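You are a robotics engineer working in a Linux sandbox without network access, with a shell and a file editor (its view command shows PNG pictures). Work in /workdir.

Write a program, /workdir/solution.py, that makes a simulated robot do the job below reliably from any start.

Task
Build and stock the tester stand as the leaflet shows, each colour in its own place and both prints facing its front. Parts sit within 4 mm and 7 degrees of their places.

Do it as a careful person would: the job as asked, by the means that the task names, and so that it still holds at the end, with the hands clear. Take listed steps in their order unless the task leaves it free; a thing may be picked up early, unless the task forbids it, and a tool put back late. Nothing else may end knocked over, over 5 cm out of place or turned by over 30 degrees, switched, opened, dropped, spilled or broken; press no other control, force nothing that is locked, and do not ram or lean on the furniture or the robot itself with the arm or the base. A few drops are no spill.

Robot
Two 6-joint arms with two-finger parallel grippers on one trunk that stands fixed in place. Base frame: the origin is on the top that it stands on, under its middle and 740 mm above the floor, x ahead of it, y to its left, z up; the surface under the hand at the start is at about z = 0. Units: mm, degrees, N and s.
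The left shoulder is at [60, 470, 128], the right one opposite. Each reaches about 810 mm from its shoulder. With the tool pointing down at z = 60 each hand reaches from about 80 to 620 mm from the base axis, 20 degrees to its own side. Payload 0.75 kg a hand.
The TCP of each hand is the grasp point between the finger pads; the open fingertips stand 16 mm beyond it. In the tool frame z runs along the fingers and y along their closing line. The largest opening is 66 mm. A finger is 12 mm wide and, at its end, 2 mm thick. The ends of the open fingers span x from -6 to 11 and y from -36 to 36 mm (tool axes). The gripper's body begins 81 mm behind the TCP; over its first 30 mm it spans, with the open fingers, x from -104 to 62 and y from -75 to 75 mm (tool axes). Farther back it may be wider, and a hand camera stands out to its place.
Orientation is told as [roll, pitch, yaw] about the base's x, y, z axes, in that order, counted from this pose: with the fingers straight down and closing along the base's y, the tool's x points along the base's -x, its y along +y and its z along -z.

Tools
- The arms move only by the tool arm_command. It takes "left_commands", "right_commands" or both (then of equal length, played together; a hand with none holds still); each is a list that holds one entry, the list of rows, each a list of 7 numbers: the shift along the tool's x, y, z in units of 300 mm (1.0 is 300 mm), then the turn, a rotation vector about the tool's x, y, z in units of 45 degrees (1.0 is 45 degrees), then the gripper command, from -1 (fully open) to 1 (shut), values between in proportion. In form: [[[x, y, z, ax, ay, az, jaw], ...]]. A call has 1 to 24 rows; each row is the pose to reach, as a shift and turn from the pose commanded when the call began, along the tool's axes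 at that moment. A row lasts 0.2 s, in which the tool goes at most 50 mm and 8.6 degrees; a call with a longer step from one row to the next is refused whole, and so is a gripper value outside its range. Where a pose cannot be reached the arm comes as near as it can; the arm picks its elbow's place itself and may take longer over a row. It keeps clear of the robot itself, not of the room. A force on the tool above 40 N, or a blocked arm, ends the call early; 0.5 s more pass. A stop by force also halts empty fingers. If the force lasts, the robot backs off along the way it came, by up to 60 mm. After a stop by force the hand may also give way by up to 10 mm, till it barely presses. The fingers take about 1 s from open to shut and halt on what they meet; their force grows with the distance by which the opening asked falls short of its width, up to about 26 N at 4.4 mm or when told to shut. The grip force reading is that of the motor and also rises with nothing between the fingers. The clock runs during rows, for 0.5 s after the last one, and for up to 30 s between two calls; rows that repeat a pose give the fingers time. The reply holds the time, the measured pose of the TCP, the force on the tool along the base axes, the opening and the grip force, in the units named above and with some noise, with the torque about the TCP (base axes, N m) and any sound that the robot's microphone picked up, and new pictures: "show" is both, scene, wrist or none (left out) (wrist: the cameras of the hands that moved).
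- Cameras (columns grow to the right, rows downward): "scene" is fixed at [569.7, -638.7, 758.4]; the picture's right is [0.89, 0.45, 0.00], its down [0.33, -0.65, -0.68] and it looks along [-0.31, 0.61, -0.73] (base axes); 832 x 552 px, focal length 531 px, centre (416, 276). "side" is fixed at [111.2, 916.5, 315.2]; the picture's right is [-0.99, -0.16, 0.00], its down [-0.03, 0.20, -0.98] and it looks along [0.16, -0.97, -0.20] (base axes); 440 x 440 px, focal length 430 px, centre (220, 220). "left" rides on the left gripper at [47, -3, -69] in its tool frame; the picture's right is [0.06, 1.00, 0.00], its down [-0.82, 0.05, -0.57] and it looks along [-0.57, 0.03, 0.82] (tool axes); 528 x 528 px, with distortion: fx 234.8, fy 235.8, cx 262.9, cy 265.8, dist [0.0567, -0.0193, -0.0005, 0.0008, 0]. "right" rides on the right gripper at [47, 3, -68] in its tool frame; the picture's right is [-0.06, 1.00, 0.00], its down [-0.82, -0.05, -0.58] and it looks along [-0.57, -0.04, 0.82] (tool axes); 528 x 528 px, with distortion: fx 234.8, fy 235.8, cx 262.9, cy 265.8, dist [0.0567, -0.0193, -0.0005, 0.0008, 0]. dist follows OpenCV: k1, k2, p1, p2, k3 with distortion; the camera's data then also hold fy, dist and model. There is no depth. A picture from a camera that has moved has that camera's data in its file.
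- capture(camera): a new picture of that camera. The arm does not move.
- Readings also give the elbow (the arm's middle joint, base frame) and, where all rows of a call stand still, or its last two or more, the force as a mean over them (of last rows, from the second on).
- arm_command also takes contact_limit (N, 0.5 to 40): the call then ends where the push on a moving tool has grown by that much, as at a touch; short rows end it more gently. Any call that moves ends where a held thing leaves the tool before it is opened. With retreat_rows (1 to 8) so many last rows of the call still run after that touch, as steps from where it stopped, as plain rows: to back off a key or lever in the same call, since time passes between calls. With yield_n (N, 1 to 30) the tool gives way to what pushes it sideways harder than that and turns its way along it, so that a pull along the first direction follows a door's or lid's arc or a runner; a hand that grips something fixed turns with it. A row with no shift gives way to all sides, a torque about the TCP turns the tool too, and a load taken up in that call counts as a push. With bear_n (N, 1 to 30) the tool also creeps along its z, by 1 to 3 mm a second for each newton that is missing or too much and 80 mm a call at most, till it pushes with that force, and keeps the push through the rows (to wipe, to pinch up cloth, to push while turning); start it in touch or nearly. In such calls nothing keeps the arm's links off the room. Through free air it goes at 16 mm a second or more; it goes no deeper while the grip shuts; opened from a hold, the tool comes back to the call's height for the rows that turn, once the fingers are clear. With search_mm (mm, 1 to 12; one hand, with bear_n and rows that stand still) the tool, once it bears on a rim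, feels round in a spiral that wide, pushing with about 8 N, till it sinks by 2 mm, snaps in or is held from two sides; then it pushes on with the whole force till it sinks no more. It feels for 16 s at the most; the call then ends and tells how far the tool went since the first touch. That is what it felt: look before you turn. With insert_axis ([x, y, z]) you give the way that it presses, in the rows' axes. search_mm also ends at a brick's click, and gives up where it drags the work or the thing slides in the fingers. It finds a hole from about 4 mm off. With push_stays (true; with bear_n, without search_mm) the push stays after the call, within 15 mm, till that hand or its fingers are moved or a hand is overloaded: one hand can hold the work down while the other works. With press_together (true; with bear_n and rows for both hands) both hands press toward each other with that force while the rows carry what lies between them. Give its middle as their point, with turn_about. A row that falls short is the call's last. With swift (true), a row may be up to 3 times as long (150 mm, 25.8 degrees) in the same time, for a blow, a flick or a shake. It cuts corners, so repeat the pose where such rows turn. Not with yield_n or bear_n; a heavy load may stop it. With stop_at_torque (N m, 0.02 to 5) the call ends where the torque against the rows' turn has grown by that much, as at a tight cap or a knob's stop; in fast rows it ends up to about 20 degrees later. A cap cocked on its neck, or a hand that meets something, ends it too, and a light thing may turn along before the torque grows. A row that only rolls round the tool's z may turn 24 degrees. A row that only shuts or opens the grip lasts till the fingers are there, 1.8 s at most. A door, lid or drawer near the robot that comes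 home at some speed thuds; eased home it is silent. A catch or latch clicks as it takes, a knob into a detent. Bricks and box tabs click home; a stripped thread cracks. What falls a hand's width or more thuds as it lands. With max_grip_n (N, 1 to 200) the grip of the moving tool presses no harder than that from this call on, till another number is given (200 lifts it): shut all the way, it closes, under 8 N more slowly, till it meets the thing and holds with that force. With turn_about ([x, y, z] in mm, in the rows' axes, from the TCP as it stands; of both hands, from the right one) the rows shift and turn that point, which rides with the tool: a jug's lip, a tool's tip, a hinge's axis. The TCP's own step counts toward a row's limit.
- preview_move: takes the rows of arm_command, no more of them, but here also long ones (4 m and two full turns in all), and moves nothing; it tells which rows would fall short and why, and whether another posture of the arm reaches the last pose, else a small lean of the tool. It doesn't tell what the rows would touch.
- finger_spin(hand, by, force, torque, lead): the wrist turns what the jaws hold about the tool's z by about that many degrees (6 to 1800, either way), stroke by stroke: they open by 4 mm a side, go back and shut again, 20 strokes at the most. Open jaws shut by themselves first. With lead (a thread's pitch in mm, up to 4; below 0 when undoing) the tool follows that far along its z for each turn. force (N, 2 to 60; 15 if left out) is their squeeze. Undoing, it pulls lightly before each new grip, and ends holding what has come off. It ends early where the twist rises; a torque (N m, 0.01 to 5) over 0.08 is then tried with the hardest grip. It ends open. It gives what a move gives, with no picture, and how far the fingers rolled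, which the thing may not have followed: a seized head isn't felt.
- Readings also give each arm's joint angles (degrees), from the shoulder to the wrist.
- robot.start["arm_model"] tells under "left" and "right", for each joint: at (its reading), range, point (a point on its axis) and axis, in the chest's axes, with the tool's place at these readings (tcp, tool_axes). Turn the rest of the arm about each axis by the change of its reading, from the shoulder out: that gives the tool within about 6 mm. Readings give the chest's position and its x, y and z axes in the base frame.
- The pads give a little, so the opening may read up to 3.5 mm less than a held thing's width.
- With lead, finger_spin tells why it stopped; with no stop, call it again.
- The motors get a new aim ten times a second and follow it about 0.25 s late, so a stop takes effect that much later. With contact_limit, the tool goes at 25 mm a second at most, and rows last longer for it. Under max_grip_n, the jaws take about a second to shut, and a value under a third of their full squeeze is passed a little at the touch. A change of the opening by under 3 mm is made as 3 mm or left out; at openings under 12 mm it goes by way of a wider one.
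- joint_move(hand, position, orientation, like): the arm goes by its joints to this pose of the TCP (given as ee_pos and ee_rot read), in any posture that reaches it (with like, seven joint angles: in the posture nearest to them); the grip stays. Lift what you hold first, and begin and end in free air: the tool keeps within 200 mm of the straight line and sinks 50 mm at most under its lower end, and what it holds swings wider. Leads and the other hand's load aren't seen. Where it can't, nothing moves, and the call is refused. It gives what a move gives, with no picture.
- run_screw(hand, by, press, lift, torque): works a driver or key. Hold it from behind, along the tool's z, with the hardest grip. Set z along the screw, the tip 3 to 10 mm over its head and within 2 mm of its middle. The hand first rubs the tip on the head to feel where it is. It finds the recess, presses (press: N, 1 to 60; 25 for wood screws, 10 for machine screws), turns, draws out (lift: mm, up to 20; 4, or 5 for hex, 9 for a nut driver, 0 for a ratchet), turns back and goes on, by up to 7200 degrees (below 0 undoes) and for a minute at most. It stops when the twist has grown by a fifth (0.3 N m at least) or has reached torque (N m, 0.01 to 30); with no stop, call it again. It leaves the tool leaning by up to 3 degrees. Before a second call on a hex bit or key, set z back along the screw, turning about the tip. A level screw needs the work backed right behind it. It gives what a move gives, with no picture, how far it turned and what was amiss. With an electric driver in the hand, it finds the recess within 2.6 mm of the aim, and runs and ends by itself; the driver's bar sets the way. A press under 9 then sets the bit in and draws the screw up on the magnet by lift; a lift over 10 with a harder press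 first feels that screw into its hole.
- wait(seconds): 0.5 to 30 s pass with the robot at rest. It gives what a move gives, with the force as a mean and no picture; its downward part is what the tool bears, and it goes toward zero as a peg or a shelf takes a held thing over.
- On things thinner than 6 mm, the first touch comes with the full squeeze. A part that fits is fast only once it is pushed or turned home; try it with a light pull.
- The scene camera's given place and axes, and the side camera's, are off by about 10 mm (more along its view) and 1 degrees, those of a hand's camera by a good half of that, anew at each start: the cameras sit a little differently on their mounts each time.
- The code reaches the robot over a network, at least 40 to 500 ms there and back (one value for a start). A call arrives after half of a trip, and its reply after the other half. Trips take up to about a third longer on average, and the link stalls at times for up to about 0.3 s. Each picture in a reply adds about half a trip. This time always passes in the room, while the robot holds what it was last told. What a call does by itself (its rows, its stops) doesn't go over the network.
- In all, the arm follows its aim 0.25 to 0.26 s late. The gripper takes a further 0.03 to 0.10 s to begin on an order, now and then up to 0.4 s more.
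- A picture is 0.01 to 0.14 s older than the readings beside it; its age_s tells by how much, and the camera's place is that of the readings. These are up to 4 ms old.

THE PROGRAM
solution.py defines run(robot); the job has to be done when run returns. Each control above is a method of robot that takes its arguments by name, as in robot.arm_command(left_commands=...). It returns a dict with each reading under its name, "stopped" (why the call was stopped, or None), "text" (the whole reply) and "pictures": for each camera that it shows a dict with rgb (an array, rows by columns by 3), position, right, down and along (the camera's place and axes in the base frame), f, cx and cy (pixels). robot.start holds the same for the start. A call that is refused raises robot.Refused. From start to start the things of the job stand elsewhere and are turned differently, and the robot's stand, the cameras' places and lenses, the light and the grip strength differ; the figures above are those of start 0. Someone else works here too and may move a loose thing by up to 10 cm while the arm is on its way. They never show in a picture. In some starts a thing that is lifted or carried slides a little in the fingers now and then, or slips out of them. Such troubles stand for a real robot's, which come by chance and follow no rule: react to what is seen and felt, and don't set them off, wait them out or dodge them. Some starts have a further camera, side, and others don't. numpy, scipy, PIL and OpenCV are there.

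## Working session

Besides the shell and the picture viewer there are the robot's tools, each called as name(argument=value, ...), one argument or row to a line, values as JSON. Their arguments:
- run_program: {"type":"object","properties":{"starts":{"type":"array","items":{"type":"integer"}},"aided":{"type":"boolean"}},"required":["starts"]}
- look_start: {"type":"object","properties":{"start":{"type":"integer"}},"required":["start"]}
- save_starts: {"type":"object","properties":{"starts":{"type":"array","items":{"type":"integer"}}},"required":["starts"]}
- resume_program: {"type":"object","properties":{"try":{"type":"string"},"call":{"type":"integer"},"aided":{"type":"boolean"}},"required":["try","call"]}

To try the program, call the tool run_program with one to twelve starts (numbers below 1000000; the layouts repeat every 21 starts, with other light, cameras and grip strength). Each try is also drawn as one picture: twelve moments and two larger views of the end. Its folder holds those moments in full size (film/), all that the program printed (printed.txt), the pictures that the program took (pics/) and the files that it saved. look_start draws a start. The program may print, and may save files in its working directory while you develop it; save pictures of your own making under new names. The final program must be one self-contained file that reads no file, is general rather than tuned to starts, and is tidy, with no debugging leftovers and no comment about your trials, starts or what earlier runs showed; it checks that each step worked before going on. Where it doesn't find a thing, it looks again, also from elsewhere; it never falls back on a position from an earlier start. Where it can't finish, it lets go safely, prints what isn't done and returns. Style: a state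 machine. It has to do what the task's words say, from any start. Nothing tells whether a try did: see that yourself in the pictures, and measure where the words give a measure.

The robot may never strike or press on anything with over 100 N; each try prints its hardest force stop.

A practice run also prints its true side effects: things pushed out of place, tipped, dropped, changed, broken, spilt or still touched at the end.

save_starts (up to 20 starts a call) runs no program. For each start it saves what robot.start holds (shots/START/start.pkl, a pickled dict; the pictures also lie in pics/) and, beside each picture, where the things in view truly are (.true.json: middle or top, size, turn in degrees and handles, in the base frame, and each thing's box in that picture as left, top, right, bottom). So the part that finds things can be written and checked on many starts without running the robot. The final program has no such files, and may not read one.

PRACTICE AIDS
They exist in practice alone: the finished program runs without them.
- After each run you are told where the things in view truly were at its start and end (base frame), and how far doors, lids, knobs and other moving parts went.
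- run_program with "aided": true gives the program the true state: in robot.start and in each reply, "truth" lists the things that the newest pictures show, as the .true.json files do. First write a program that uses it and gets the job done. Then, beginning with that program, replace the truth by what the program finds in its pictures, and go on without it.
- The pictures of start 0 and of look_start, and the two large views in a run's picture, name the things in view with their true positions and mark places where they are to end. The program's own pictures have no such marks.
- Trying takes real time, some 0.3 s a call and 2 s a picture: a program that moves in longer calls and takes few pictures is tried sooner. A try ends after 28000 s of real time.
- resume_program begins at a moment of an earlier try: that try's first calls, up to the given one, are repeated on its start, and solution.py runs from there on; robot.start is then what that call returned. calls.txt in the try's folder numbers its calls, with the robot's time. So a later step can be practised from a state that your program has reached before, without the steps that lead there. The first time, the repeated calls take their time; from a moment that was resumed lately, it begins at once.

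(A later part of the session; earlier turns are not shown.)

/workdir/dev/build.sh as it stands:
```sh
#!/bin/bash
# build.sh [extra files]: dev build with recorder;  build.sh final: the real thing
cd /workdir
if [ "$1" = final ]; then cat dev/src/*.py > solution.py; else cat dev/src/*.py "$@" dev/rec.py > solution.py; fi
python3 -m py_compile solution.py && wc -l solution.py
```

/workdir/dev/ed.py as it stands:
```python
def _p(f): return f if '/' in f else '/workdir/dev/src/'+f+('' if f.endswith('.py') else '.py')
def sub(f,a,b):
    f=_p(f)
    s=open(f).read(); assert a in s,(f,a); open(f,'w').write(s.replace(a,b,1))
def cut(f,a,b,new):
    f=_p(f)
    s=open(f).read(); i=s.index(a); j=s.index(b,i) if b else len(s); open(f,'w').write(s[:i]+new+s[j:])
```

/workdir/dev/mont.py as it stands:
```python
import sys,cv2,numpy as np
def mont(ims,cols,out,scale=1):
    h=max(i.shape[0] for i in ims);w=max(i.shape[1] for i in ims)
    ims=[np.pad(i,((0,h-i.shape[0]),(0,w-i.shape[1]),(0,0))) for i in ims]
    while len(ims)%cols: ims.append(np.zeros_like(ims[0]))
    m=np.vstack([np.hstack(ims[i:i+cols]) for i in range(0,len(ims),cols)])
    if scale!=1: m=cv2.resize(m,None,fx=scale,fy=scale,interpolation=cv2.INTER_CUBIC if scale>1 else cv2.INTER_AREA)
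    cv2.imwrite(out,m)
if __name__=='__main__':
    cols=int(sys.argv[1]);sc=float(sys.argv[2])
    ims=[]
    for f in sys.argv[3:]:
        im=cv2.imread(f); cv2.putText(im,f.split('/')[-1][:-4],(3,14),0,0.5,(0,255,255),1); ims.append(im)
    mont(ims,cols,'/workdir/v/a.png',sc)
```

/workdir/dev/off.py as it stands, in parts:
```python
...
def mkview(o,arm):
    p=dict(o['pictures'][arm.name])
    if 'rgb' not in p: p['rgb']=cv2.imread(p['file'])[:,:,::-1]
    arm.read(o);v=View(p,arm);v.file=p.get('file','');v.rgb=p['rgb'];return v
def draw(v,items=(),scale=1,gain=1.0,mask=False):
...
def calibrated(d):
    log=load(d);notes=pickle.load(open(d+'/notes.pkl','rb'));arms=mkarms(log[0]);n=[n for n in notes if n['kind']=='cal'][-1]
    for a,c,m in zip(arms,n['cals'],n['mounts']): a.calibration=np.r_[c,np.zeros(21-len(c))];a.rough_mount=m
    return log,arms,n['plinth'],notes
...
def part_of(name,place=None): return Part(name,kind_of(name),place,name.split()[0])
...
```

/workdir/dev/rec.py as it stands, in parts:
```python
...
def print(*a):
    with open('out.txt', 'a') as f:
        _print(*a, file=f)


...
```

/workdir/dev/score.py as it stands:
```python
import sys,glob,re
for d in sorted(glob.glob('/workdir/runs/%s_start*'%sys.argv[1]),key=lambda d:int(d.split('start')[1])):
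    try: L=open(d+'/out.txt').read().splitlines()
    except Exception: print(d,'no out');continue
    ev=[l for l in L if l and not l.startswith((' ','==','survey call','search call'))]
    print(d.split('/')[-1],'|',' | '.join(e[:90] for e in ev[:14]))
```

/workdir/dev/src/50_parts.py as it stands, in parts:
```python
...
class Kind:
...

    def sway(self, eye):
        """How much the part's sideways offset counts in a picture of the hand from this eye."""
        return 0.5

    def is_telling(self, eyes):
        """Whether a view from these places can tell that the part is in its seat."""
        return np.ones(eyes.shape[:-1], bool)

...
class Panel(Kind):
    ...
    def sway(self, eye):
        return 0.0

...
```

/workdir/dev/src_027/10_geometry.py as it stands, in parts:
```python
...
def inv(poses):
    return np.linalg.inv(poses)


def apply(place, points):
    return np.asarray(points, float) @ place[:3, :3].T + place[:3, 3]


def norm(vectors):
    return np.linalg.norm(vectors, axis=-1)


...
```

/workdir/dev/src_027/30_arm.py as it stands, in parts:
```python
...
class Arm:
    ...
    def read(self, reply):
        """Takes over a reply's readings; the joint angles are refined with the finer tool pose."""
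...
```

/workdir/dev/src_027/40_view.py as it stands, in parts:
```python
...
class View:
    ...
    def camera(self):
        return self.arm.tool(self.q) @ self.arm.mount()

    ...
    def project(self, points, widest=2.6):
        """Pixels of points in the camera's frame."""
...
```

```bash
cd /workdir && grep -A14 "no grip takes" runs/031_start103/out.txt | cut -c1-120; cat > dev/t_x.py <<'E'
exec(open('/workdir/dev/off.py').read())
log,arms,pl,notes=calibrated('runs/031_start103');ims=[]
for n in notes:
    if n['kind']=='seated' and 'first' in n['name']:
        a=arms[n['arm']=='right'];v=mkview(log[n['view']],a);p=part_of(n['name'])
        im=draw(v,[(p.edges,n['fit'])],3);u=np.clip((v.project(apply(inv(v.camera),apply(n['guess'],(0,0,30))))*3).astype(int),180,1584-180);ims.append(im[u[1]-180:u[1]+180,u[0]-180:u[0]+180]);print(n['view'],n['clarity'],n['count'],apply(inv(n['guess']),v.camera[:3,3]))
mont(ims,3,'/tmp/m.png')
E
python dev/t_x.py
```

```text
choose: no grip takes the first side panel to its seat
 plinth [ 1.04 -0.46  0.89 -0.04 -0.01  0.06] 0.76 276
 seated [-0.2   0.07 -1.48  0.14 -1.62  2.8 ] 0.53 95
search call 192 []
== second side panel left cost 0.1 tilt 0 [ 0.  0. 40.] seat call 192
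 pre [ 0.37  2.38 -0.44 -0.01] 0.71 98
 pre [-0.06  0.01 -0.3  -0.01] 0.71 98
 pre [ 0.07  0.02 -0.18 -0.04] 0.68 88
 grasp gap 4.8 [-0.56  0.75  0.13]
carry: staged drop of the second side panel
 lost 4 (array([246. , 289.3,  44. ]), array([0., 0., 1.])) [([248.0, 287.0, 50.0], 0), ([229.0, 157.0, 48.0], 25)]
search call 214 []
== second side panel left cost 0.1 tilt 10 [ 0.  0. 40.] seat call 214
 pre [-0.03 -1.09  0.54 -0.51] 0.67 111
 pre [ 0.13 -0.22 -0.84 -0.16] 0.71 106
184 0.5269547559404818 95 [  26.61 -130.68  218.55]
```

View /tmp/m.png

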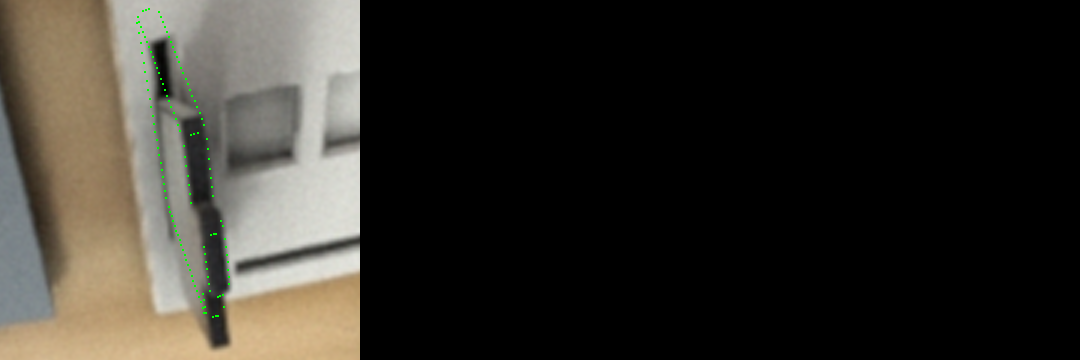

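```bash
cd /workdir && python - <<'E'
exec(open('dev/ed.py').read())
sub('50_parts','''    def sway(self, eye):
        return 0.0

''','''    def sway(self, eye):
        return 0.0

    def is_telling(self, eyes):
        return abs(eyes[..., 0]) > 0.25 * norm(eyes)

''')
E
dev/build.sh dev/spy.py
```

```text
2665 solution.py
```

run_program(
  starts=[124,125,126,127,128,129,130,131,132,133,134,135],
)

```text
start 124: the program ran to its end; ended at 1259 s after 521 calls; force stops 0; side effects: none; picture: runs/032_start124/film.png
truly, at the start (base frame, mm): tester plinth middle [258.0, 54.0, 11.0], turned 93.0 degrees; side panel middle [216.0, 340.0, 38.0], turned -90.0 degrees; side panel middle [216.0, 260.0, 38.0], turned -90.0 degrees; header card middle [381.0, 300.0, 72.0], turned -90.0 degrees; front strip middle [306.0, 300.0, 22.0], turned -90.0 degrees; lipstick deck middle [409.0, -214.0, 17.0], turned -78.0 degrees; beige lipstick middle [324.0, -120.0, 37.0], turned 147.0 degrees; pink lipstick middle [410.0, 71.0, 37.0], turned -100.0 degrees; orange lipstick middle [116.0, 43.0, 37.0], turned -13.0 degrees; red lipstick middle [437.0, 11.0, 37.0], turned 56.0 degrees; purple lipstick middle [378.0, -31.0, 37.0], turned -38.0 degrees; brown lipstick middle [306.0, -261.0, 37.0], turned -13.0 degrees; green balm pot middle [117.0, -23.0, 14.0], turned -159.0 degrees; yellow balm pot middle [105.0, -308.0, 14.0], turned 45.0 degrees; blue balm pot middle [257.0, -345.0, 14.0], turned -134.0 degrees; wooden rest middle [409.0, -214.0, 7.0], turned -78.0 degrees
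truly, at the end (base frame, mm): tester plinth middle [258.0, 56.0, 11.0], turned 93.0 degrees; side panel middle [245.0, -49.0, 40.0], turned -87.0 degrees; side panel middle [235.0, 159.0, 40.0], turned -87.0 degrees; header card middle [194.0, 53.0, 74.0], turned 93.0 degrees; front strip middle [326.0, 58.0, 30.0], turned 93.0 degrees; lipstick deck middle [240.0, 55.0, 65.0], turned -87.0 degrees; beige lipstick middle [244.0, -22.0, 54.0], turned -177.0 degrees; pink lipstick middle [242.0, 9.0, 54.0], turned -177.0 degrees; orange lipstick middle [240.0, 40.0, 54.0], turned -88.0 degrees; red lipstick middle [240.0, 70.0, 54.0], turned 2.0 degrees; purple lipstick middle [239.0, 101.0, 54.0], turned -87.0 degrees; brown lipstick middle [237.0, 133.0, 54.0], turned -87.0 degrees; green balm pot middle [298.0, -10.0, 30.0], turned -113.0 degrees; yellow balm pot middle [296.0, 58.0, 30.0], turned -57.0 degrees; blue balm pot middle [292.0, 126.0, 30.0], turned -166.0 degrees; round overcap middle [318.0, 582.0, 15.0], turned -90.0 degrees
calls 522 pictures 132 cpu 215 t 1259.1

start 125: the program ran to its end; ended at 1380 s after 508 calls; force stops 0; side effects: none; picture: runs/032_start125/film.png
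truly, at the start (base frame, mm): tester plinth middle [363.0, 11.0, 11.0], turned -86.0 degrees; side panel middle [216.0, 290.0, 38.0], turned -90.0 degrees; side panel middle [216.0, 210.0, 38.0], turned -90.0 degrees; header card middle [381.0, 250.0, 72.0], turned -90.0 degrees; front strip middle [306.0, 250.0, 22.0], turned -90.0 degrees; lipstick deck middle [401.0, -245.0, 17.0], turned -90.0 degrees; beige lipstick middle [286.0, -282.0, 37.0], turned 87.0 degrees; pink lipstick middle [202.0, -17.0, 37.0], turned 46.0 degrees; orange lipstick middle [250.0, 22.0, 37.0], turned 37.0 degrees; red lipstick middle [7.0, -235.0, 37.0], turned 173.0 degrees; purple lipstick middle [240.0, -127.0, 37.0], turned -3.0 degrees; brown lipstick middle [193.0, -303.0, 37.0], turned 50.0 degrees; green balm pot middle [232.0, -379.0, 14.0], turned -53.0 degrees; yellow balm pot middle [195.0, -180.0, 14.0], turned 108.0 degrees; blue balm pot middle [326.0, -360.0, 14.0], turned 153.0 degrees; gold pump middle [407.0, 610.0, 51.0], turned -90.0 degrees
truly, at the end (base frame, mm): tester plinth middle [364.0, 12.0, 11.0], turned -86.0 degrees; side panel middle [376.0, 117.0, 40.0], turned 94.0 degrees; side panel middle [389.0, -90.0, 40.0], turned 94.0 degrees; header card middle [430.0, 17.0, 74.0], turned -86.0 degrees; front strip middle [297.0, 8.0, 30.0], turned -86.0 degrees; lipstick deck middle [383.0, 14.0, 65.0], turned 94.0 degrees; beige lipstick middle [378.0, 92.0, 54.0], turned 4.0 degrees; pink lipstick middle [380.0, 60.0, 54.0], turned 93.0 degrees; orange lipstick middle [382.0, 28.0, 54.0], turned -86.0 degrees; red lipstick middle [383.0, -2.0, 54.0], turned -176.0 degrees; purple lipstick middle [386.0, -32.0, 54.0], turned 94.0 degrees; brown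 lipstick middle [387.0, -63.0, 54.0], turned 4.0 degrees; green balm pot middle [323.0, 78.0, 30.0], turned 176.0 degrees; yellow balm pot middle [327.0, 10.0, 30.0], turned 97.0 degrees; blue balm pot middle [331.0, -58.0, 30.0], turned -144.0 degrees; round overcap middle [262.0, 531.0, 15.0], turned -90.0 degrees
calls 509 pictures 129 cpu 152 t 1379.5

start 126: the program ran to its end; ended at 1212 s after 520 calls; force stops 0; side effects: none; picture: runs/032_start126/film.png
truly, at the start (base frame, mm): tester plinth middle [319.0, 80.0, 11.0], turned 166.0 degrees; side panel middle [266.0, 340.0, 38.0], turned -90.0 degrees; side panel middle [266.0, 260.0, 38.0], turned -90.0 degrees; header card middle [431.0, 300.0, 72.0], turned -90.0 degrees; front strip middle [356.0, 300.0, 22.0], turned -90.0 degrees; lipstick deck middle [430.0, -257.0, 17.0], turned -105.0 degrees; beige lipstick middle [410.0, -76.0, 37.0], turned 106.0 degrees; pink lipstick middle [154.0, -94.0, 37.0], turned -122.0 degrees; orange lipstick middle [129.0, -136.0, 37.0], turned -53.0 degrees; red lipstick middle [88.0, -274.0, 37.0], turned -135.0 degrees; purple lipstick middle [69.0, -180.0, 37.0], turned -110.0 degrees; brown lipstick middle [221.0, -180.0, 37.0], turned 126.0 degrees; green balm pot middle [584.0, -211.0, 14.0], turned -85.0 degrees; yellow balm pot middle [258.0, -325.0, 14.0], turned 178.0 degrees; blue balm pot middle [314.0, -121.0, 14.0], turned -85.0 degrees; wooden rest middle [430.0, -257.0, 7.0], turned -105.0 degrees
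truly, at the end (base frame, mm): tester plinth middle [319.0, 80.0, 11.0], turned 166.0 degrees; side panel middle [214.0, 88.0, 40.0], turned -14.0 degrees; side panel middle [416.0, 38.0, 40.0], turned 166.0 degrees; header card middle [304.0, 18.0, 74.0], turned 166.0 degrees; front strip middle [336.0, 146.0, 30.0], turned 166.0 degrees; lipstick deck middle [315.0, 63.0, 65.0], turned -14.0 degrees; beige lipstick middle [391.0, 44.0, 54.0], turned 166.0 degrees; pink lipstick middle [360.0, 52.0, 54.0], turned 166.0 degrees; orange lipstick middle [331.0, 58.0, 54.0], turned -104.0 degrees; red lipstick middle [300.0, 67.0, 54.0], turned -14.0 degrees; purple lipstick middle [270.0, 74.0, 54.0], turned 166.0 degrees; brown lipstick middle [240.0, 80.0, 54.0], turned -14.0 degrees; green balm pot middle [395.0, 100.0, 30.0], turned -166.0 degrees; yellow balm pot middle [329.0, 116.0, 30.0], turned 90.0 degrees; blue balm pot middle [263.0, 133.0, 30.0], turned -97.0 degrees; round overcap middle [256.0, 577.0, 15.0], turned -90.0 degrees
calls 521 pictures 130 cpu 227 t 1211.7

start 127: the program ran to its end; ended at 1184 s after 533 calls; force stops 0; side effects: none; picture: runs/032_start127/film.png
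truly, at the start (base frame, mm): tester plinth middle [275.0, 40.0, 11.0], turned -13.0 degrees; side panel middle [166.0, 340.0, 38.0], turned -90.0 degrees; side panel middle [166.0, 260.0, 38.0], turned -90.0 degrees; header card middle [331.0, 300.0, 72.0], turned -90.0 degrees; front strip middle [256.0, 300.0, 22.0], turned -90.0 degrees; lipstick deck middle [361.0, -197.0, 17.0], turned -89.0 degrees; beige lipstick middle [188.0, -279.0, 37.0], turned 98.0 degrees; pink lipstick middle [278.0, -224.0, 37.0], turned -51.0 degrees; orange lipstick middle [227.0, -307.0, 37.0], turned 58.0 degrees; red lipstick middle [103.0, 58.0, 37.0], turned 70.0 degrees; purple lipstick middle [71.0, -131.0, 37.0], turned -102.0 degrees; brown lipstick middle [162.0, -88.0, 37.0], turned 88.0 degrees; green balm pot middle [454.0, -348.0, 14.0], turned 123.0 degrees; yellow balm pot middle [141.0, -186.0, 14.0], turned -1.0 degrees; blue balm pot middle [309.0, -386.0, 14.0], turned -37.0 degrees; wooden rest middle [361.0, -197.0, 7.0], turned -89.0 degrees
truly, at the end (base frame, mm): tester plinth middle [273.0, 36.0, 11.0], turned -11.0 degrees; side panel middle [378.0, 34.0, 40.0], turned -11.0 degrees; side panel middle [175.0, 74.0, 40.0], turned -11.0 degrees; header card middle [285.0, 96.0, 74.0], turned -11.0 degrees; front strip middle [256.0, -59.0, 2.0], turned -11.0 degrees; lipstick deck middle [277.0, 54.0, 65.0], turned -12.0 degrees; beige lipstick middle [201.0, 69.0, 54.0], turned -101.0 degrees; pink lipstick middle [232.0, 64.0, 54.0], turned -11.0 degrees; orange lipstick middle [262.0, 57.0, 54.0], turned -12.0 degrees; red lipstick middle [292.0, 50.0, 54.0], turned 169.0 degrees; purple lipstick middle [323.0, 45.0, 54.0], turned 79.0 degrees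; brown lipstick middle [353.0, 38.0, 54.0], turned 169.0 degrees; green balm pot middle [199.0, 13.0, 30.0], turned 81.0 degrees; yellow balm pot middle [266.0, 0.0, 30.0], turned 63.0 degrees; blue balm pot middle [333.0, -15.0, 30.0], turned -64.0 degrees; round overcap middle [212.0, 581.0, 15.0], turned -90.0 degrees
calls 534 pictures 127 cpu 152 t 1183.6

start 128: the program ran to its end; ended at 1084 s after 479 calls; force stops 0; side effects: none; picture: runs/032_start128/film.png
truly, at the start (base frame, mm): tester plinth middle [329.0, 58.0, 11.0], turned -94.0 degrees; side panel middle [266.0, 340.0, 38.0], turned -90.0 degrees; side panel middle [266.0, 260.0, 38.0], turned -90.0 degrees; header card middle [431.0, 300.0, 72.0], turned -90.0 degrees; front strip middle [356.0, 300.0, 22.0], turned -90.0 degrees; lipstick deck middle [438.0, -210.0, 17.0], turned -91.0 degrees; beige lipstick middle [442.0, 26.0, 37.0], turned -160.0 degrees; pink lipstick middle [143.0, 142.0, 37.0], turned 25.0 degrees; orange lipstick middle [215.0, 165.0, 37.0], turned 22.0 degrees; red lipstick middle [477.0, 148.0, 37.0], turned 103.0 degrees; purple lipstick middle [286.0, -135.0, 37.0], turned 88.0 degrees; brown lipstick middle [159.0, 40.0, 37.0], turned -118.0 degrees; green balm pot middle [304.0, -327.0, 14.0], turned -167.0 degrees; yellow balm pot middle [515.0, -366.0, 14.0], turned 15.0 degrees; blue balm pot middle [292.0, -396.0, 14.0], turned -65.0 degrees; wooden rest middle [438.0, -210.0, 7.0], turned -91.0 degrees
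truly, at the end (base frame, mm): tester plinth middle [329.0, 55.0, 11.0], turned -94.0 degrees; side panel middle [354.0, 158.0, 40.0], turned -93.0 degrees; side panel middle [341.0, -50.0, 40.0], turned 87.0 degrees; header card middle [393.0, 52.0, 74.0], turned -94.0 degrees; front strip middle [262.0, 59.0, 30.0], turned -93.0 degrees; lipstick deck middle [347.0, 55.0, 65.0], turned 87.0 degrees; beige lipstick middle [352.0, 132.0, 54.0], turned -4.0 degrees; pink lipstick middle [350.0, 102.0, 54.0], turned -94.0 degrees; orange lipstick middle [348.0, 70.0, 54.0], turned 87.0 degrees; red lipstick middle [346.0, 39.0, 54.0], turned 87.0 degrees; purple lipstick middle [345.0, 9.0, 54.0], turned -3.0 degrees; brown lipstick middle [344.0, -22.0, 54.0], turned -3.0 degrees; green balm pot middle [296.0, 126.0, 30.0], turned 70.0 degrees; yellow balm pot middle [292.0, 59.0, 30.0], turned -4.0 degrees; blue balm pot middle [288.0, -10.0, 30.0], turned -173.0 degrees; round overcap middle [256.0, 577.0, 15.0], turned -90.0 degrees
calls 480 pictures 122 cpu 140 t 1084.2

start 129: the program ran to its end; ended at 1183 s after 497 calls; force stops 0; side effects: none; picture: runs/032_start129/film.png
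truly, at the start (base frame, mm): tester plinth middle [360.0, -1.0, 11.0], turned -19.0 degrees; side panel middle [266.0, 290.0, 38.0], turned -90.0 degrees; side panel middle [266.0, 210.0, 38.0], turned -90.0 degrees; header card middle [431.0, 250.0, 72.0], turned -90.0 degrees; front strip middle [356.0, 250.0, 22.0], turned -90.0 degrees; lipstick deck middle [454.0, -267.0, 17.0], turned -85.0 degrees; beige lipstick middle [345.0, -189.0, 37.0], turned -158.0 degrees; pink lipstick middle [298.0, -274.0, 37.0], turned -11.0 degrees; orange lipstick middle [238.0, -468.0, 37.0], turned -129.0 degrees; red lipstick middle [174.0, 37.0, 37.0], turned -169.0 degrees; purple lipstick middle [294.0, -156.0, 37.0], turned 98.0 degrees; brown lipstick middle [119.0, -155.0, 37.0], turned -173.0 degrees; green balm pot middle [550.0, -425.0, 14.0], turned -110.0 degrees; yellow balm pot middle [288.0, -220.0, 14.0], turned 116.0 degrees; blue balm pot middle [241.0, -317.0, 14.0], turned -65.0 degrees; wooden rest middle [454.0, -267.0, 7.0], turned -85.0 degrees
truly, at the end (base frame, mm): tester plinth middle [360.0, 0.0, 11.0], turned -20.0 degrees; side panel middle [269.0, 52.0, 40.0], turned -20.0 degrees; side panel middle [464.0, -19.0, 40.0], turned -20.0 degrees; header card middle [382.0, 60.0, 74.0], turned -20.0 degrees; front strip middle [338.0, -65.0, 30.0], turned -19.0 degrees; lipstick deck middle [367.0, 16.0, 65.0], turned -20.0 degrees; beige lipstick middle [294.0, 43.0, 54.0], turned -110.0 degrees; pink lipstick middle [323.0, 32.0, 54.0], turned 160.0 degrees; orange lipstick middle [353.0, 22.0, 54.0], turned -20.0 degrees; red lipstick middle [381.0, 11.0, 54.0], turned -110.0 degrees; purple lipstick middle [411.0, 0.0, 54.0], turned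 160.0 degrees; brown lipstick middle [440.0, -10.0, 54.0], turned -110.0 degrees; green balm pot middle [284.0, -13.0, 30.0], turned 54.0 degrees; yellow balm pot middle [348.0, -35.0, 30.0], turned -134.0 degrees; blue balm pot middle [412.0, -59.0, 30.0], turned 51.0 degrees; round overcap middle [256.0, 527.0, 15.0], turned -90.0 degrees
calls 498 pictures 127 cpu 141 t 1183.4

start 130: the program ran to its end; ended at 1246 s after 468 calls; force stops 0; side effects: none; picture: runs/032_start130/film.png
truly, at the start (base frame, mm): tester plinth middle [161.0, 20.0, 11.0], turned 82.0 degrees; side panel middle [216.0, 340.0, 38.0], turned -90.0 degrees; side panel middle [216.0, 260.0, 38.0], turned -90.0 degrees; header card middle [381.0, 300.0, 72.0], turned -90.0 degrees; front strip middle [306.0, 300.0, 22.0], turned -90.0 degrees; lipstick deck middle [375.0, -210.0, 17.0], turned -88.0 degrees; beige lipstick middle [488.0, -399.0, 37.0], turned 58.0 degrees; pink lipstick middle [160.0, -195.0, 37.0], turned -90.0 degrees; orange lipstick middle [299.0, 32.0, 37.0], turned 29.0 degrees; red lipstick middle [178.0, -241.0, 37.0], turned -101.0 degrees; purple lipstick middle [159.0, -337.0, 37.0], turned 145.0 degrees; brown lipstick middle [300.0, -149.0, 37.0], turned 28.0 degrees; green balm pot middle [58.0, -190.0, 14.0], turned 25.0 degrees; yellow balm pot middle [317.0, -405.0, 14.0], turned -136.0 degrees; blue balm pot middle [280.0, -258.0, 14.0], turned 106.0 degrees; leaflet middle [574.0, 24.0, 133.0], turned -87.0 degrees
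truly, at the end (base frame, mm): tester plinth middle [161.0, 21.0, 11.0], turned 82.0 degrees; side panel middle [158.0, 126.0, 40.0], turned -98.0 degrees; side panel middle [128.0, -80.0, 40.0], turned 82.0 degrees; header card middle [97.0, 29.0, 74.0], turned 82.0 degrees; front strip middle [228.0, 11.0, 30.0], turned 82.0 degrees; lipstick deck middle [142.0, 23.0, 65.0], turned 82.0 degrees; beige lipstick middle [132.0, -53.0, 54.0], turned 172.0 degrees; pink lipstick middle [136.0, -22.0, 54.0], turned -98.0 degrees; orange lipstick middle [141.0, 7.0, 54.0], turned 82.0 degrees; red lipstick middle [144.0, 39.0, 54.0], turned 172.0 degrees; purple lipstick middle [149.0, 70.0, 54.0], turned -98.0 degrees; brown lipstick middle [154.0, 101.0, 54.0], turned 82.0 degrees; green balm pot middle [189.0, -51.0, 30.0], turned -147.0 degrees; yellow balm pot middle [199.0, 16.0, 30.0], turned -71.0 degrees; blue balm pot middle [208.0, 83.0, 30.0], turned 113.0 degrees; round overcap middle [206.0, 577.0, 15.0], turned -90.0 degrees
calls 469 pictures 122 cpu 155 t 1246.1

start 131: the program ran to its end; ended at 1107 s after 489 calls; force stops 0; side effects: none; picture: runs/032_start131/film.png
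truly, at the start (base frame, mm): tester plinth middle [311.0, -60.0, 11.0], turned -90.0 degrees; side panel middle [266.0, 240.0, 38.0], turned -90.0 degrees; side panel middle [266.0, 160.0, 38.0], turned -90.0 degrees; header card middle [431.0, 200.0, 72.0], turned -90.0 degrees; front strip middle [356.0, 200.0, 22.0], turned -90.0 degrees; lipstick deck middle [375.0, -333.0, 17.0], turned -95.0 degrees; beige lipstick middle [214.0, -206.0, 37.0], turned -44.0 degrees; pink lipstick middle [114.0, -195.0, 37.0], turned -171.0 degrees; orange lipstick middle [443.0, -135.0, 37.0], turned 106.0 degrees; red lipstick middle [262.0, -207.0, 37.0], turned -162.0 degrees; purple lipstick middle [430.0, -88.0, 37.0], turned 154.0 degrees; brown lipstick middle [533.0, -419.0, 37.0], turned -178.0 degrees; green balm pot middle [364.0, -527.0, 14.0], turned 20.0 degrees; yellow balm pot middle [214.0, -411.0, 14.0], turned -77.0 degrees; blue balm pot middle [283.0, -280.0, 14.0], turned -173.0 degrees; wooden rest middle [375.0, -333.0, 7.0], turned -95.0 degrees
truly, at the end (base frame, mm): tester plinth middle [310.0, -57.0, 11.0], turned -90.0 degrees; side panel middle [328.0, 47.0, 40.0], turned -90.0 degrees; side panel middle [328.0, -161.0, 40.0], turned 90.0 degrees; header card middle [374.0, -57.0, 74.0], turned -90.0 degrees; front strip middle [242.0, -58.0, 30.0], turned -90.0 degrees; lipstick deck middle [328.0, -57.0, 65.0], turned 90.0 degrees; beige lipstick middle [328.0, 21.0, 54.0], turned 0.0 degrees; pink lipstick middle [328.0, -10.0, 54.0], turned 90.0 degrees; orange lipstick middle [328.0, -41.0, 54.0], turned -180.0 degrees; red lipstick middle [328.0, -72.0, 54.0], turned -90.0 degrees; purple lipstick middle [328.0, -103.0, 54.0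], turned -90.0 degrees; brown lipstick middle [328.0, -135.0, 54.0], turned 0.0 degrees; green balm pot middle [273.0, 11.0, 30.0], turned -59.0 degrees; yellow balm pot middle [272.0, -57.0, 30.0], turned 88.0 degrees; blue balm pot middle [273.0, -125.0, 30.0], turned 42.0 degrees; gold pump middle [265.0, 560.0, 51.0], turned -90.0 degrees
calls 490 pictures 131 cpu 154 t 1106.7

start 132: the program ran to its end; ended at 1100 s after 502 calls; force stops 0; side effects: none; picture: runs/032_start132/film.png
truly, at the start (base frame, mm): tester plinth middle [308.0, -66.0, 11.0], turned -86.0 degrees; side panel middle [266.0, 240.0, 38.0], turned -90.0 degrees; side panel middle [266.0, 160.0, 38.0], turned -90.0 degrees; header card middle [431.0, 200.0, 72.0], turned -90.0 degrees; front strip middle [356.0, 200.0, 22.0], turned -90.0 degrees; lipstick deck middle [450.0, -330.0, 17.0], turned -86.0 degrees; beige lipstick middle [452.0, 7.0, 37.0], turned 70.0 degrees; pink lipstick middle [261.0, -401.0, 37.0], turned -177.0 degrees; orange lipstick middle [201.0, -409.0, 37.0], turned -147.0 degrees; red lipstick middle [373.0, -216.0, 37.0], turned 22.0 degrees; purple lipstick middle [100.0, -216.0, 37.0], turned -4.0 degrees; brown lipstick middle [150.0, -21.0, 37.0], turned 15.0 degrees; green balm pot middle [470.0, -75.0, 14.0], turned 171.0 degrees; yellow balm pot middle [173.0, -181.0, 14.0], turned 28.0 degrees; blue balm pot middle [258.0, -260.0, 14.0], turned 130.0 degrees; wooden rest middle [450.0, -330.0, 7.0], turned -86.0 degrees
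truly, at the end (base frame, mm): tester plinth middle [309.0, -61.0, 11.0], turned -86.0 degrees; side panel middle [321.0, 44.0, 40.0], turned -86.0 degrees; side panel middle [334.0, -164.0, 40.0], turned 94.0 degrees; header card middle [373.0, -57.0, 74.0], turned -86.0 degrees; front strip middle [242.0, -66.0, 30.0], turned -86.0 degrees; lipstick deck middle [328.0, -60.0, 65.0], turned 94.0 degrees; beige lipstick middle [323.0, 18.0, 54.0], turned 94.0 degrees; pink lipstick middle [325.0, -13.0, 54.0], turned -176.0 degrees; orange lipstick middle [327.0, -44.0, 54.0], turned 4.0 degrees; red lipstick middle [329.0, -75.0, 54.0], turned 94.0 degrees; purple lipstick middle [331.0, -106.0, 54.0], turned -86.0 degrees; brown lipstick middle [333.0, -136.0, 54.0], turned 4.0 degrees; green balm pot middle [267.0, 4.0, 30.0], turned 100.0 degrees; yellow balm pot middle [272.0, -63.0, 30.0], turned 92.0 degrees; blue balm pot middle [277.0, -131.0, 30.0], turned -90.0 degrees; gold pump middle [265.0, 560.0, 51.0], turned -90.0 degrees
calls 503 pictures 129 cpu 149 t 1099.8

start 133: the program ran to its end; ended at 1113 s after 478 calls; force stops 0; side effects: none; picture: runs/032_start133/film.png
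truly, at the start (base frame, mm): tester plinth middle [237.0, 27.0, 11.0], turned 119.0 degrees; side panel middle [266.0, 340.0, 38.0], turned -90.0 degrees; side panel middle [266.0, 260.0, 38.0], turned -90.0 degrees; header card middle [431.0, 300.0, 72.0], turned -90.0 degrees; front strip middle [356.0, 300.0, 22.0], turned -90.0 degrees; lipstick deck middle [451.0, -195.0, 17.0], turned -90.0 degrees; beige lipstick middle [317.0, -391.0, 37.0], turned 50.0 degrees; pink lipstick middle [198.0, -280.0, 37.0], turned -10.0 degrees; orange lipstick middle [222.0, -170.0, 37.0], turned 59.0 degrees; red lipstick middle [395.0, -78.0, 37.0], turned 105.0 degrees; purple lipstick middle [194.0, -228.0, 37.0], turned 94.0 degrees; brown lipstick middle [281.0, -282.0, 37.0], turned 97.0 degrees; green balm pot middle [295.0, -225.0, 14.0], turned -38.0 degrees; yellow balm pot middle [109.0, -246.0, 14.0], turned -104.0 degrees; blue balm pot middle [524.0, -304.0, 14.0], turned 12.0 degrees; wooden rest middle [451.0, -195.0, 7.0], turned -90.0 degrees
truly, at the end (base frame, mm): tester plinth middle [239.0, 24.0, 11.0], turned 120.0 degrees; side panel middle [172.0, 106.0, 40.0], turned -61.0 degrees; side panel middle [275.0, -75.0, 40.0], turned -61.0 degrees; header card middle [183.0, -7.0, 74.0], turned 120.0 degrees; front strip middle [298.0, 57.0, 30.0], turned 120.0 degrees; lipstick deck middle [223.0, 16.0, 65.0], turned -60.0 degrees; beige lipstick middle [262.0, -52.0, 54.0], turned 120.0 degrees; pink lipstick middle [246.0, -24.0, 54.0], turned -60.0 degrees; orange lipstick middle [231.0, 3.0, 54.0], turned 30.0 degrees; red lipstick middle [215.0, 30.0, 54.0], turned 30.0 degrees; purple lipstick middle [200.0, 56.0, 54.0], turned 29.0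 degrees; brown lipstick middle [186.0, 83.0, 54.0], turned -150.0 degrees; green balm pot middle [305.0, -16.0, 30.0], turned 22.0 degrees; yellow balm pot middle [272.0, 43.0, 30.0], turned -71.0 degrees; blue balm pot middle [238.0, 101.0, 30.0], turned 42.0 degrees; round overcap middle [256.0, 577.0, 15.0], turned -90.0 degrees
calls 479 pictures 122 cpu 157 t 1113.0

start 134: the program ran to its end; ended at 1143 s after 480 calls; force stops 0; side effects: none; picture: runs/032_start134/film.png
truly, at the start (base frame, mm): tester plinth middle [360.0, -19.0, 11.0], turned -13.0 degrees; side panel middle [266.0, 240.0, 38.0], turned -90.0 degrees; side panel middle [266.0, 160.0, 38.0], turned -90.0 degrees; header card middle [431.0, 200.0, 72.0], turned -90.0 degrees; front strip middle [356.0, 200.0, 22.0], turned -90.0 degrees; lipstick deck middle [451.0, -295.0, 17.0], turned -90.0 degrees; beige lipstick middle [288.0, -309.0, 37.0], turned 93.0 degrees; pink lipstick middle [154.0, -132.0, 37.0], turned 80.0 degrees; orange lipstick middle [533.0, -313.0, 37.0], turned 81.0 degrees; red lipstick middle [141.0, -259.0, 37.0], turned 66.0 degrees; purple lipstick middle [329.0, -379.0, 37.0], turned 140.0 degrees; brown lipstick middle [283.0, -150.0, 37.0], turned 56.0 degrees; green balm pot middle [459.0, -485.0, 14.0], turned -5.0 degrees; yellow balm pot middle [180.0, -360.0, 14.0], turned 3.0 degrees; blue balm pot middle [344.0, -218.0, 14.0], turned 144.0 degrees; leaflet middle [606.0, -56.0, 133.0], turned -89.0 degrees
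truly, at the end (base frame, mm): tester plinth middle [361.0, -18.0, 11.0], turned -12.0 degrees; side panel middle [263.0, 21.0, 40.0], turned -12.0 degrees; side panel middle [467.0, -23.0, 40.0], turned -12.0 degrees; header card middle [375.0, 44.0, 74.0], turned -12.0 degrees; front strip middle [346.0, -85.0, 30.0], turned -12.0 degrees; lipstick deck middle [366.0, 0.0, 65.0], turned -12.0 degrees; beige lipstick middle [290.0, 16.0, 54.0], turned -102.0 degrees; pink lipstick middle [320.0, 10.0, 54.0], turned 78.0 degrees; orange lipstick middle [351.0, 3.0, 54.0], turned 78.0 degrees; red lipstick middle [381.0, -3.0, 54.0], turned -12.0 degrees; purple lipstick middle [411.0, -10.0, 54.0], turned -12.0 degrees; brown lipstick middle [441.0, -17.0, 54.0], turned 77.0 degrees; green balm pot middle [287.0, -40.0, 30.0], turned 74.0 degrees; yellow balm pot middle [353.0, -55.0, 30.0], turned -158.0 degrees; blue balm pot middle [420.0, -69.0, 30.0], turned -4.0 degrees; gold pump middle [265.0, 560.0, 51.0], turned -90.0 degrees
calls 481 pictures 124 cpu 152 t 1143.2

start 135: the program ran to its end; ended at 1123 s after 478 calls; force stops 0; side effects: none; picture: runs/032_start135/film.png
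truly, at the start (base frame, mm): tester plinth middle [221.0, 67.0, 11.0], turned 16.0 degrees; side panel middle [166.0, 340.0, 38.0], turned -90.0 degrees; side panel middle [166.0, 260.0, 38.0], turned -90.0 degrees; header card middle [331.0, 300.0, 72.0], turned -90.0 degrees; front strip middle [256.0, 300.0, 22.0], turned -90.0 degrees; lipstick deck middle [365.0, -192.0, 17.0], turned -85.0 degrees; beige lipstick middle [205.0, -274.0, 37.0], turned -5.0 degrees; pink lipstick middle [0.0, -270.0, 37.0], turned 155.0 degrees; orange lipstick middle [384.0, -344.0, 37.0], turned -16.0 degrees; red lipstick middle [394.0, 49.0, 37.0], turned -32.0 degrees; purple lipstick middle [263.0, -298.0, 37.0], turned -108.0 degrees; brown lipstick middle [64.0, -101.0, 37.0], turned 166.0 degrees; green balm pot middle [202.0, -412.0, 14.0], turned 109.0 degrees; yellow balm pot middle [132.0, -163.0, 14.0], turned -40.0 degrees; blue balm pot middle [36.0, -196.0, 14.0], turned -80.0 degrees; leaflet middle [527.0, 40.0, 133.0], turned -90.0 degrees
truly, at the end (base frame, mm): tester plinth middle [221.0, 67.0, 11.0], turned 16.0 degrees; side panel middle [316.0, 114.0, 40.0], turned 16.0 degrees; side panel middle [116.0, 56.0, 40.0], turned 16.0 degrees; header card middle [205.0, 127.0, 74.0], turned 16.0 degrees; front strip middle [241.0, 2.0, 30.0], turned 16.0 degrees; lipstick deck middle [217.0, 85.0, 65.0], turned -164.0 degrees; beige lipstick middle [142.0, 63.0, 54.0], turned -164.0 degrees; pink lipstick middle [172.0, 73.0, 54.0], turned -74.0 degrees; orange lipstick middle [202.0, 81.0, 54.0], turned -164.0 degrees; red lipstick middle [232.0, 88.0, 54.0], turned -74.0 degrees; purple lipstick middle [262.0, 99.0, 54.0], turned 106.0 degrees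; brown lipstick middle [292.0, 107.0, 54.0], turned 16.0 degrees; green balm pot middle [167.0, 13.0, 30.0], turned 5.0 degrees; yellow balm pot middle [232.0, 31.0, 30.0], turned 51.0 degrees; blue balm pot middle [298.0, 50.0, 30.0], turned -79.0 degrees; round overcap middle [268.0, 582.0, 15.0], turned -90.0 degrees
calls 479 pictures 122 cpu 148 t 1122.9
```

```bash
cd /workdir && python dev/score.py 032 | cut -c1-400
```

```text
032_start124 | approach: the blue balm pot is not where it was | The tester stand is built and stocked.
032_start125 | find stand: no free way for the left arm | The tester stand is built and stocked.
032_start126 | The tester stand is built and stocked.
032_start127 | insert: the front strip has not found its slot | insert: the front strip has not found its slot | insert: the front strip has not found its slot | insert: the front strip has stopped 5 mm above its seat | find stand: no free way for the left arm | carry: no free way for the left arm | carry: no free way for the left arm | carry: no free way for the left arm | carry: no free way for 
032_start128 | The tester stand is built and stocked.
032_start129 | approach: the green balm pot is not where it was | The tester stand is built and stocked.
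032_start130 | The tester stand is built and stocked.
032_start131 | The tester stand is built and stocked.
032_start132 | The tester stand is built and stocked.
032_start133 | The tester stand is built and stocked.
032_start134 | The tester stand is built and stocked.
032_start135 | The tester stand is built and stocked.
```

```bash
cd /workdir && ls runs | tail -30 && wc -l dev/src/* && cat runs/032_start127/out.txt | tail -60
```

```text
028_start100
028_start101
028_start102
028_start119
029_start101
029_start102
029_start119
030_start103
030_start104
030_start105
030_start107
030_start112
030_start116
031_start103
031_start104
031_start107
031_start112
031_start116
032_start124
032_start125
032_start126
032_start127
032_start128
032_start129
032_start130
032_start131
032_start132
032_start133
032_start134
032_start135
   164 dev/src/10_geometry.py
    78 dev/src/20_chain.py
   208 dev/src/30_arm.py
   269 dev/src/40_view.py
   126 dev/src/45_room.py
   336 dev/src/50_parts.py
   108 dev/src/60_find.py
   193 dev/src/65_survey.py
   171 dev/src/67_fallen.py
   183 dev/src/70_cell.py
   271 dev/src/80_transfer.py
   433 dev/src/90_job.py
  2540 total
 sink 2.4(0.2,-0.5) 1.6(0.3,-0.3)
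 plinth [-0.75  0.19 -0.61  0.02  0.09  0.12] 0.56 407
 seated [ 0.2   0.06  0.25  1.13  1.54 -0.01] 0.76 60
== header card left cost 2.1 tilt 20 [ 34.   0. 115.] seat call 412
 pre [ 0.33  0.05 -0.06  0.06] 0.84 64
 pre [-0.12 -0.13 -0.   -0.09] 0.76 62
 pre [ 0.32  0.04  0.05 -0.01] 0.69 57
 grasp gap 2.9 [-1.52 -0.87  0.11]
 hand [-0.65 -0.02 -0.44 -0.01  0.13  0.16] 0.78 56 gap 2.9
 plinth [ 1.16 -0.23  0.65  1.11  0.23 -0.29] 0.75 262
 hand [ 0.    0.17  0.14  0.04  0.05 -0.04] 0.73 55 gap 2.9
 plinth [ 0.26 -0.23  0.7   1.1   0.19 -0.03] 0.75 234
 hover 6 calls [-0.15 -0.5  21.35 -0.62 -0.77 -0.37] mouth [-4.31  0.  ]
 sink 18.5(-4.6,0.6) 11.3(-5.3,1.2) 13.8(-1.0,-0.2) 6.8(-0.7,-0.1) -1.8(-0.8,-0.1) -2.2(-0.2,-1.3)
 plinth [ 0.99  0.01 -1.93  0.5  -0.    0.05] 0.73 269
 seated [-0.42  0.04 -0.16  0.94 -0.08  0.02] 0.60 94
== front strip left cost 1.4 tilt 0 [-34.   0.  22.] seat call 442
 pre [-0.04  0.18 -0.01  0.05] 0.90 22
 pre [ 0.24  0.07 -0.06 -0.07] 0.90 22
 pre [-0.13 -0.27 -0.    0.01] 0.85 21
 grasp gap 2.9 [-0.34  1.3  -0.28]
 hand [ 0.18  0.27  0.24  0.81 -0.29 -0.28] 0.84 24 gap 2.9
 plinth [-2.41 -0.33  0.85  0.13  0.13  1.59] 0.46 91
 hand [-0.05  0.25 -0.26 -0.01 -0.    0.1 ] 0.75 25 gap 2.9
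 plinth [-0.19 -0.13  0.52 -0.02  0.01  0.46] 0.47 79
 hover 7 calls [ 1.38 -0.95 15.63 -0.65 -0.45 -0.09] mouth [4.31 0.  ]
 sink 15.0(4.4,0.4) 14.0(3.8,-1.3) 14.3(4.0,-1.6) 14.4(3.9,-1.8)
insert: the front strip has not found its slot
 hand [ 1.07  0.36  7.83  0.4  -5.61  0.01] 0.81 24 gap 2.9
 plinth [-0.06  0.12  0.99  0.07  0.28  0.17] 0.47 91
 hand [-0.06  0.15  0.22 -0.37 -0.26  0.26] 0.81 25 gap 2.9
 plinth [ 0.96  0.16  0.37  0.09 -0.12 -1.31] 0.48 90
 hover 8 calls [ 1.53 -0.81 17.4  -0.62 -0.24  0.14] mouth [4.31 0.  ]
 sink 15.5(4.1,-0.2) 15.3(4.6,-1.4) 15.1(5.2,-1.1) 15.1(5.8,-2.1)
insert: the front strip has not found its slot
 hand [ 0.51  0.01 -0.42  0.25 -1.   -0.09] 0.87 23 gap 2.9
 plinth [-0.56 -0.41 -1.6   0.48  0.29 -0.24] 0.50 94
 hand [ 1.27  0.31  8.67 -0.   -8.17  0.35] 0.75 23 gap 2.9
 plinth [ 0.25  0.02 -1.58  0.17  0.07 -0.23] 0.50 72
 hover 8 calls [ 1.31 -1.53 18.9  -0.87 -0.58  0.03] mouth [4.31 0.  ]
 sink 20.5(4.2,-1.3) 19.7(4.8,-1.1) 14.6(5.0,-0.7) 14.4(5.2,-1.6)
insert: the front strip has not found its slot
 hand [ 0.8  -0.27 -3.56 -0.02 -2.98 -0.23] 0.84 22 gap 2.9
 plinth [ 0.01 -1.   -1.79 -0.01  0.06  0.25] 0.45 93
 hand [ 1.36 -0.23  2.55  0.07 -4.86 -0.25] 0.80 23 gap 2.9
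 plinth [ 0.02  0.3  -1.38  0.07  0.02  0.06] 0.45 79
 hover 6 calls [ 2.14 -0.65 18.6  -0.6  -0.38  0.19] mouth [4.31 0.  ]
 sink 12.3(4.2,-0.2) 10.2(4.9,-0.6) 10.7(1.4,2.0) 7.6(0.3,1.4) 6.3(0.9,0.7) 4.7(1.1,-0.8) 4.8(1.2,-0.7) 4.6(1.8,-1.8) 4.5(2.3,-2.6) 4.7(2.5,-2.8) 4.9(3.0,-3.1)
insert: the front strip has stopped 5 mm above its seat
 hand [ 1.1   0.15  1.82  0.58 -3.52 -0.09] 0.77 23 gap 2.9
 plinth [-1.62 -2.28 -1.54  0.04  0.15  0.86] 0.47 95
 hand [ 0.56  0.08  6.16 -0.29 -3.26  0.22] 0.83 21 gap 2.9
 plinth [-0.81  0.66 -2.54 -0.22 -0.1  -0.39] 0.36 86
find stand: no free way for the left arm
carry: no free way for the left arm
carry: no free way for the left arm
carry: no free way for the left arm
carry: no free way for the left arm
carry: no free way for the left arm
Not done: front strip.
```

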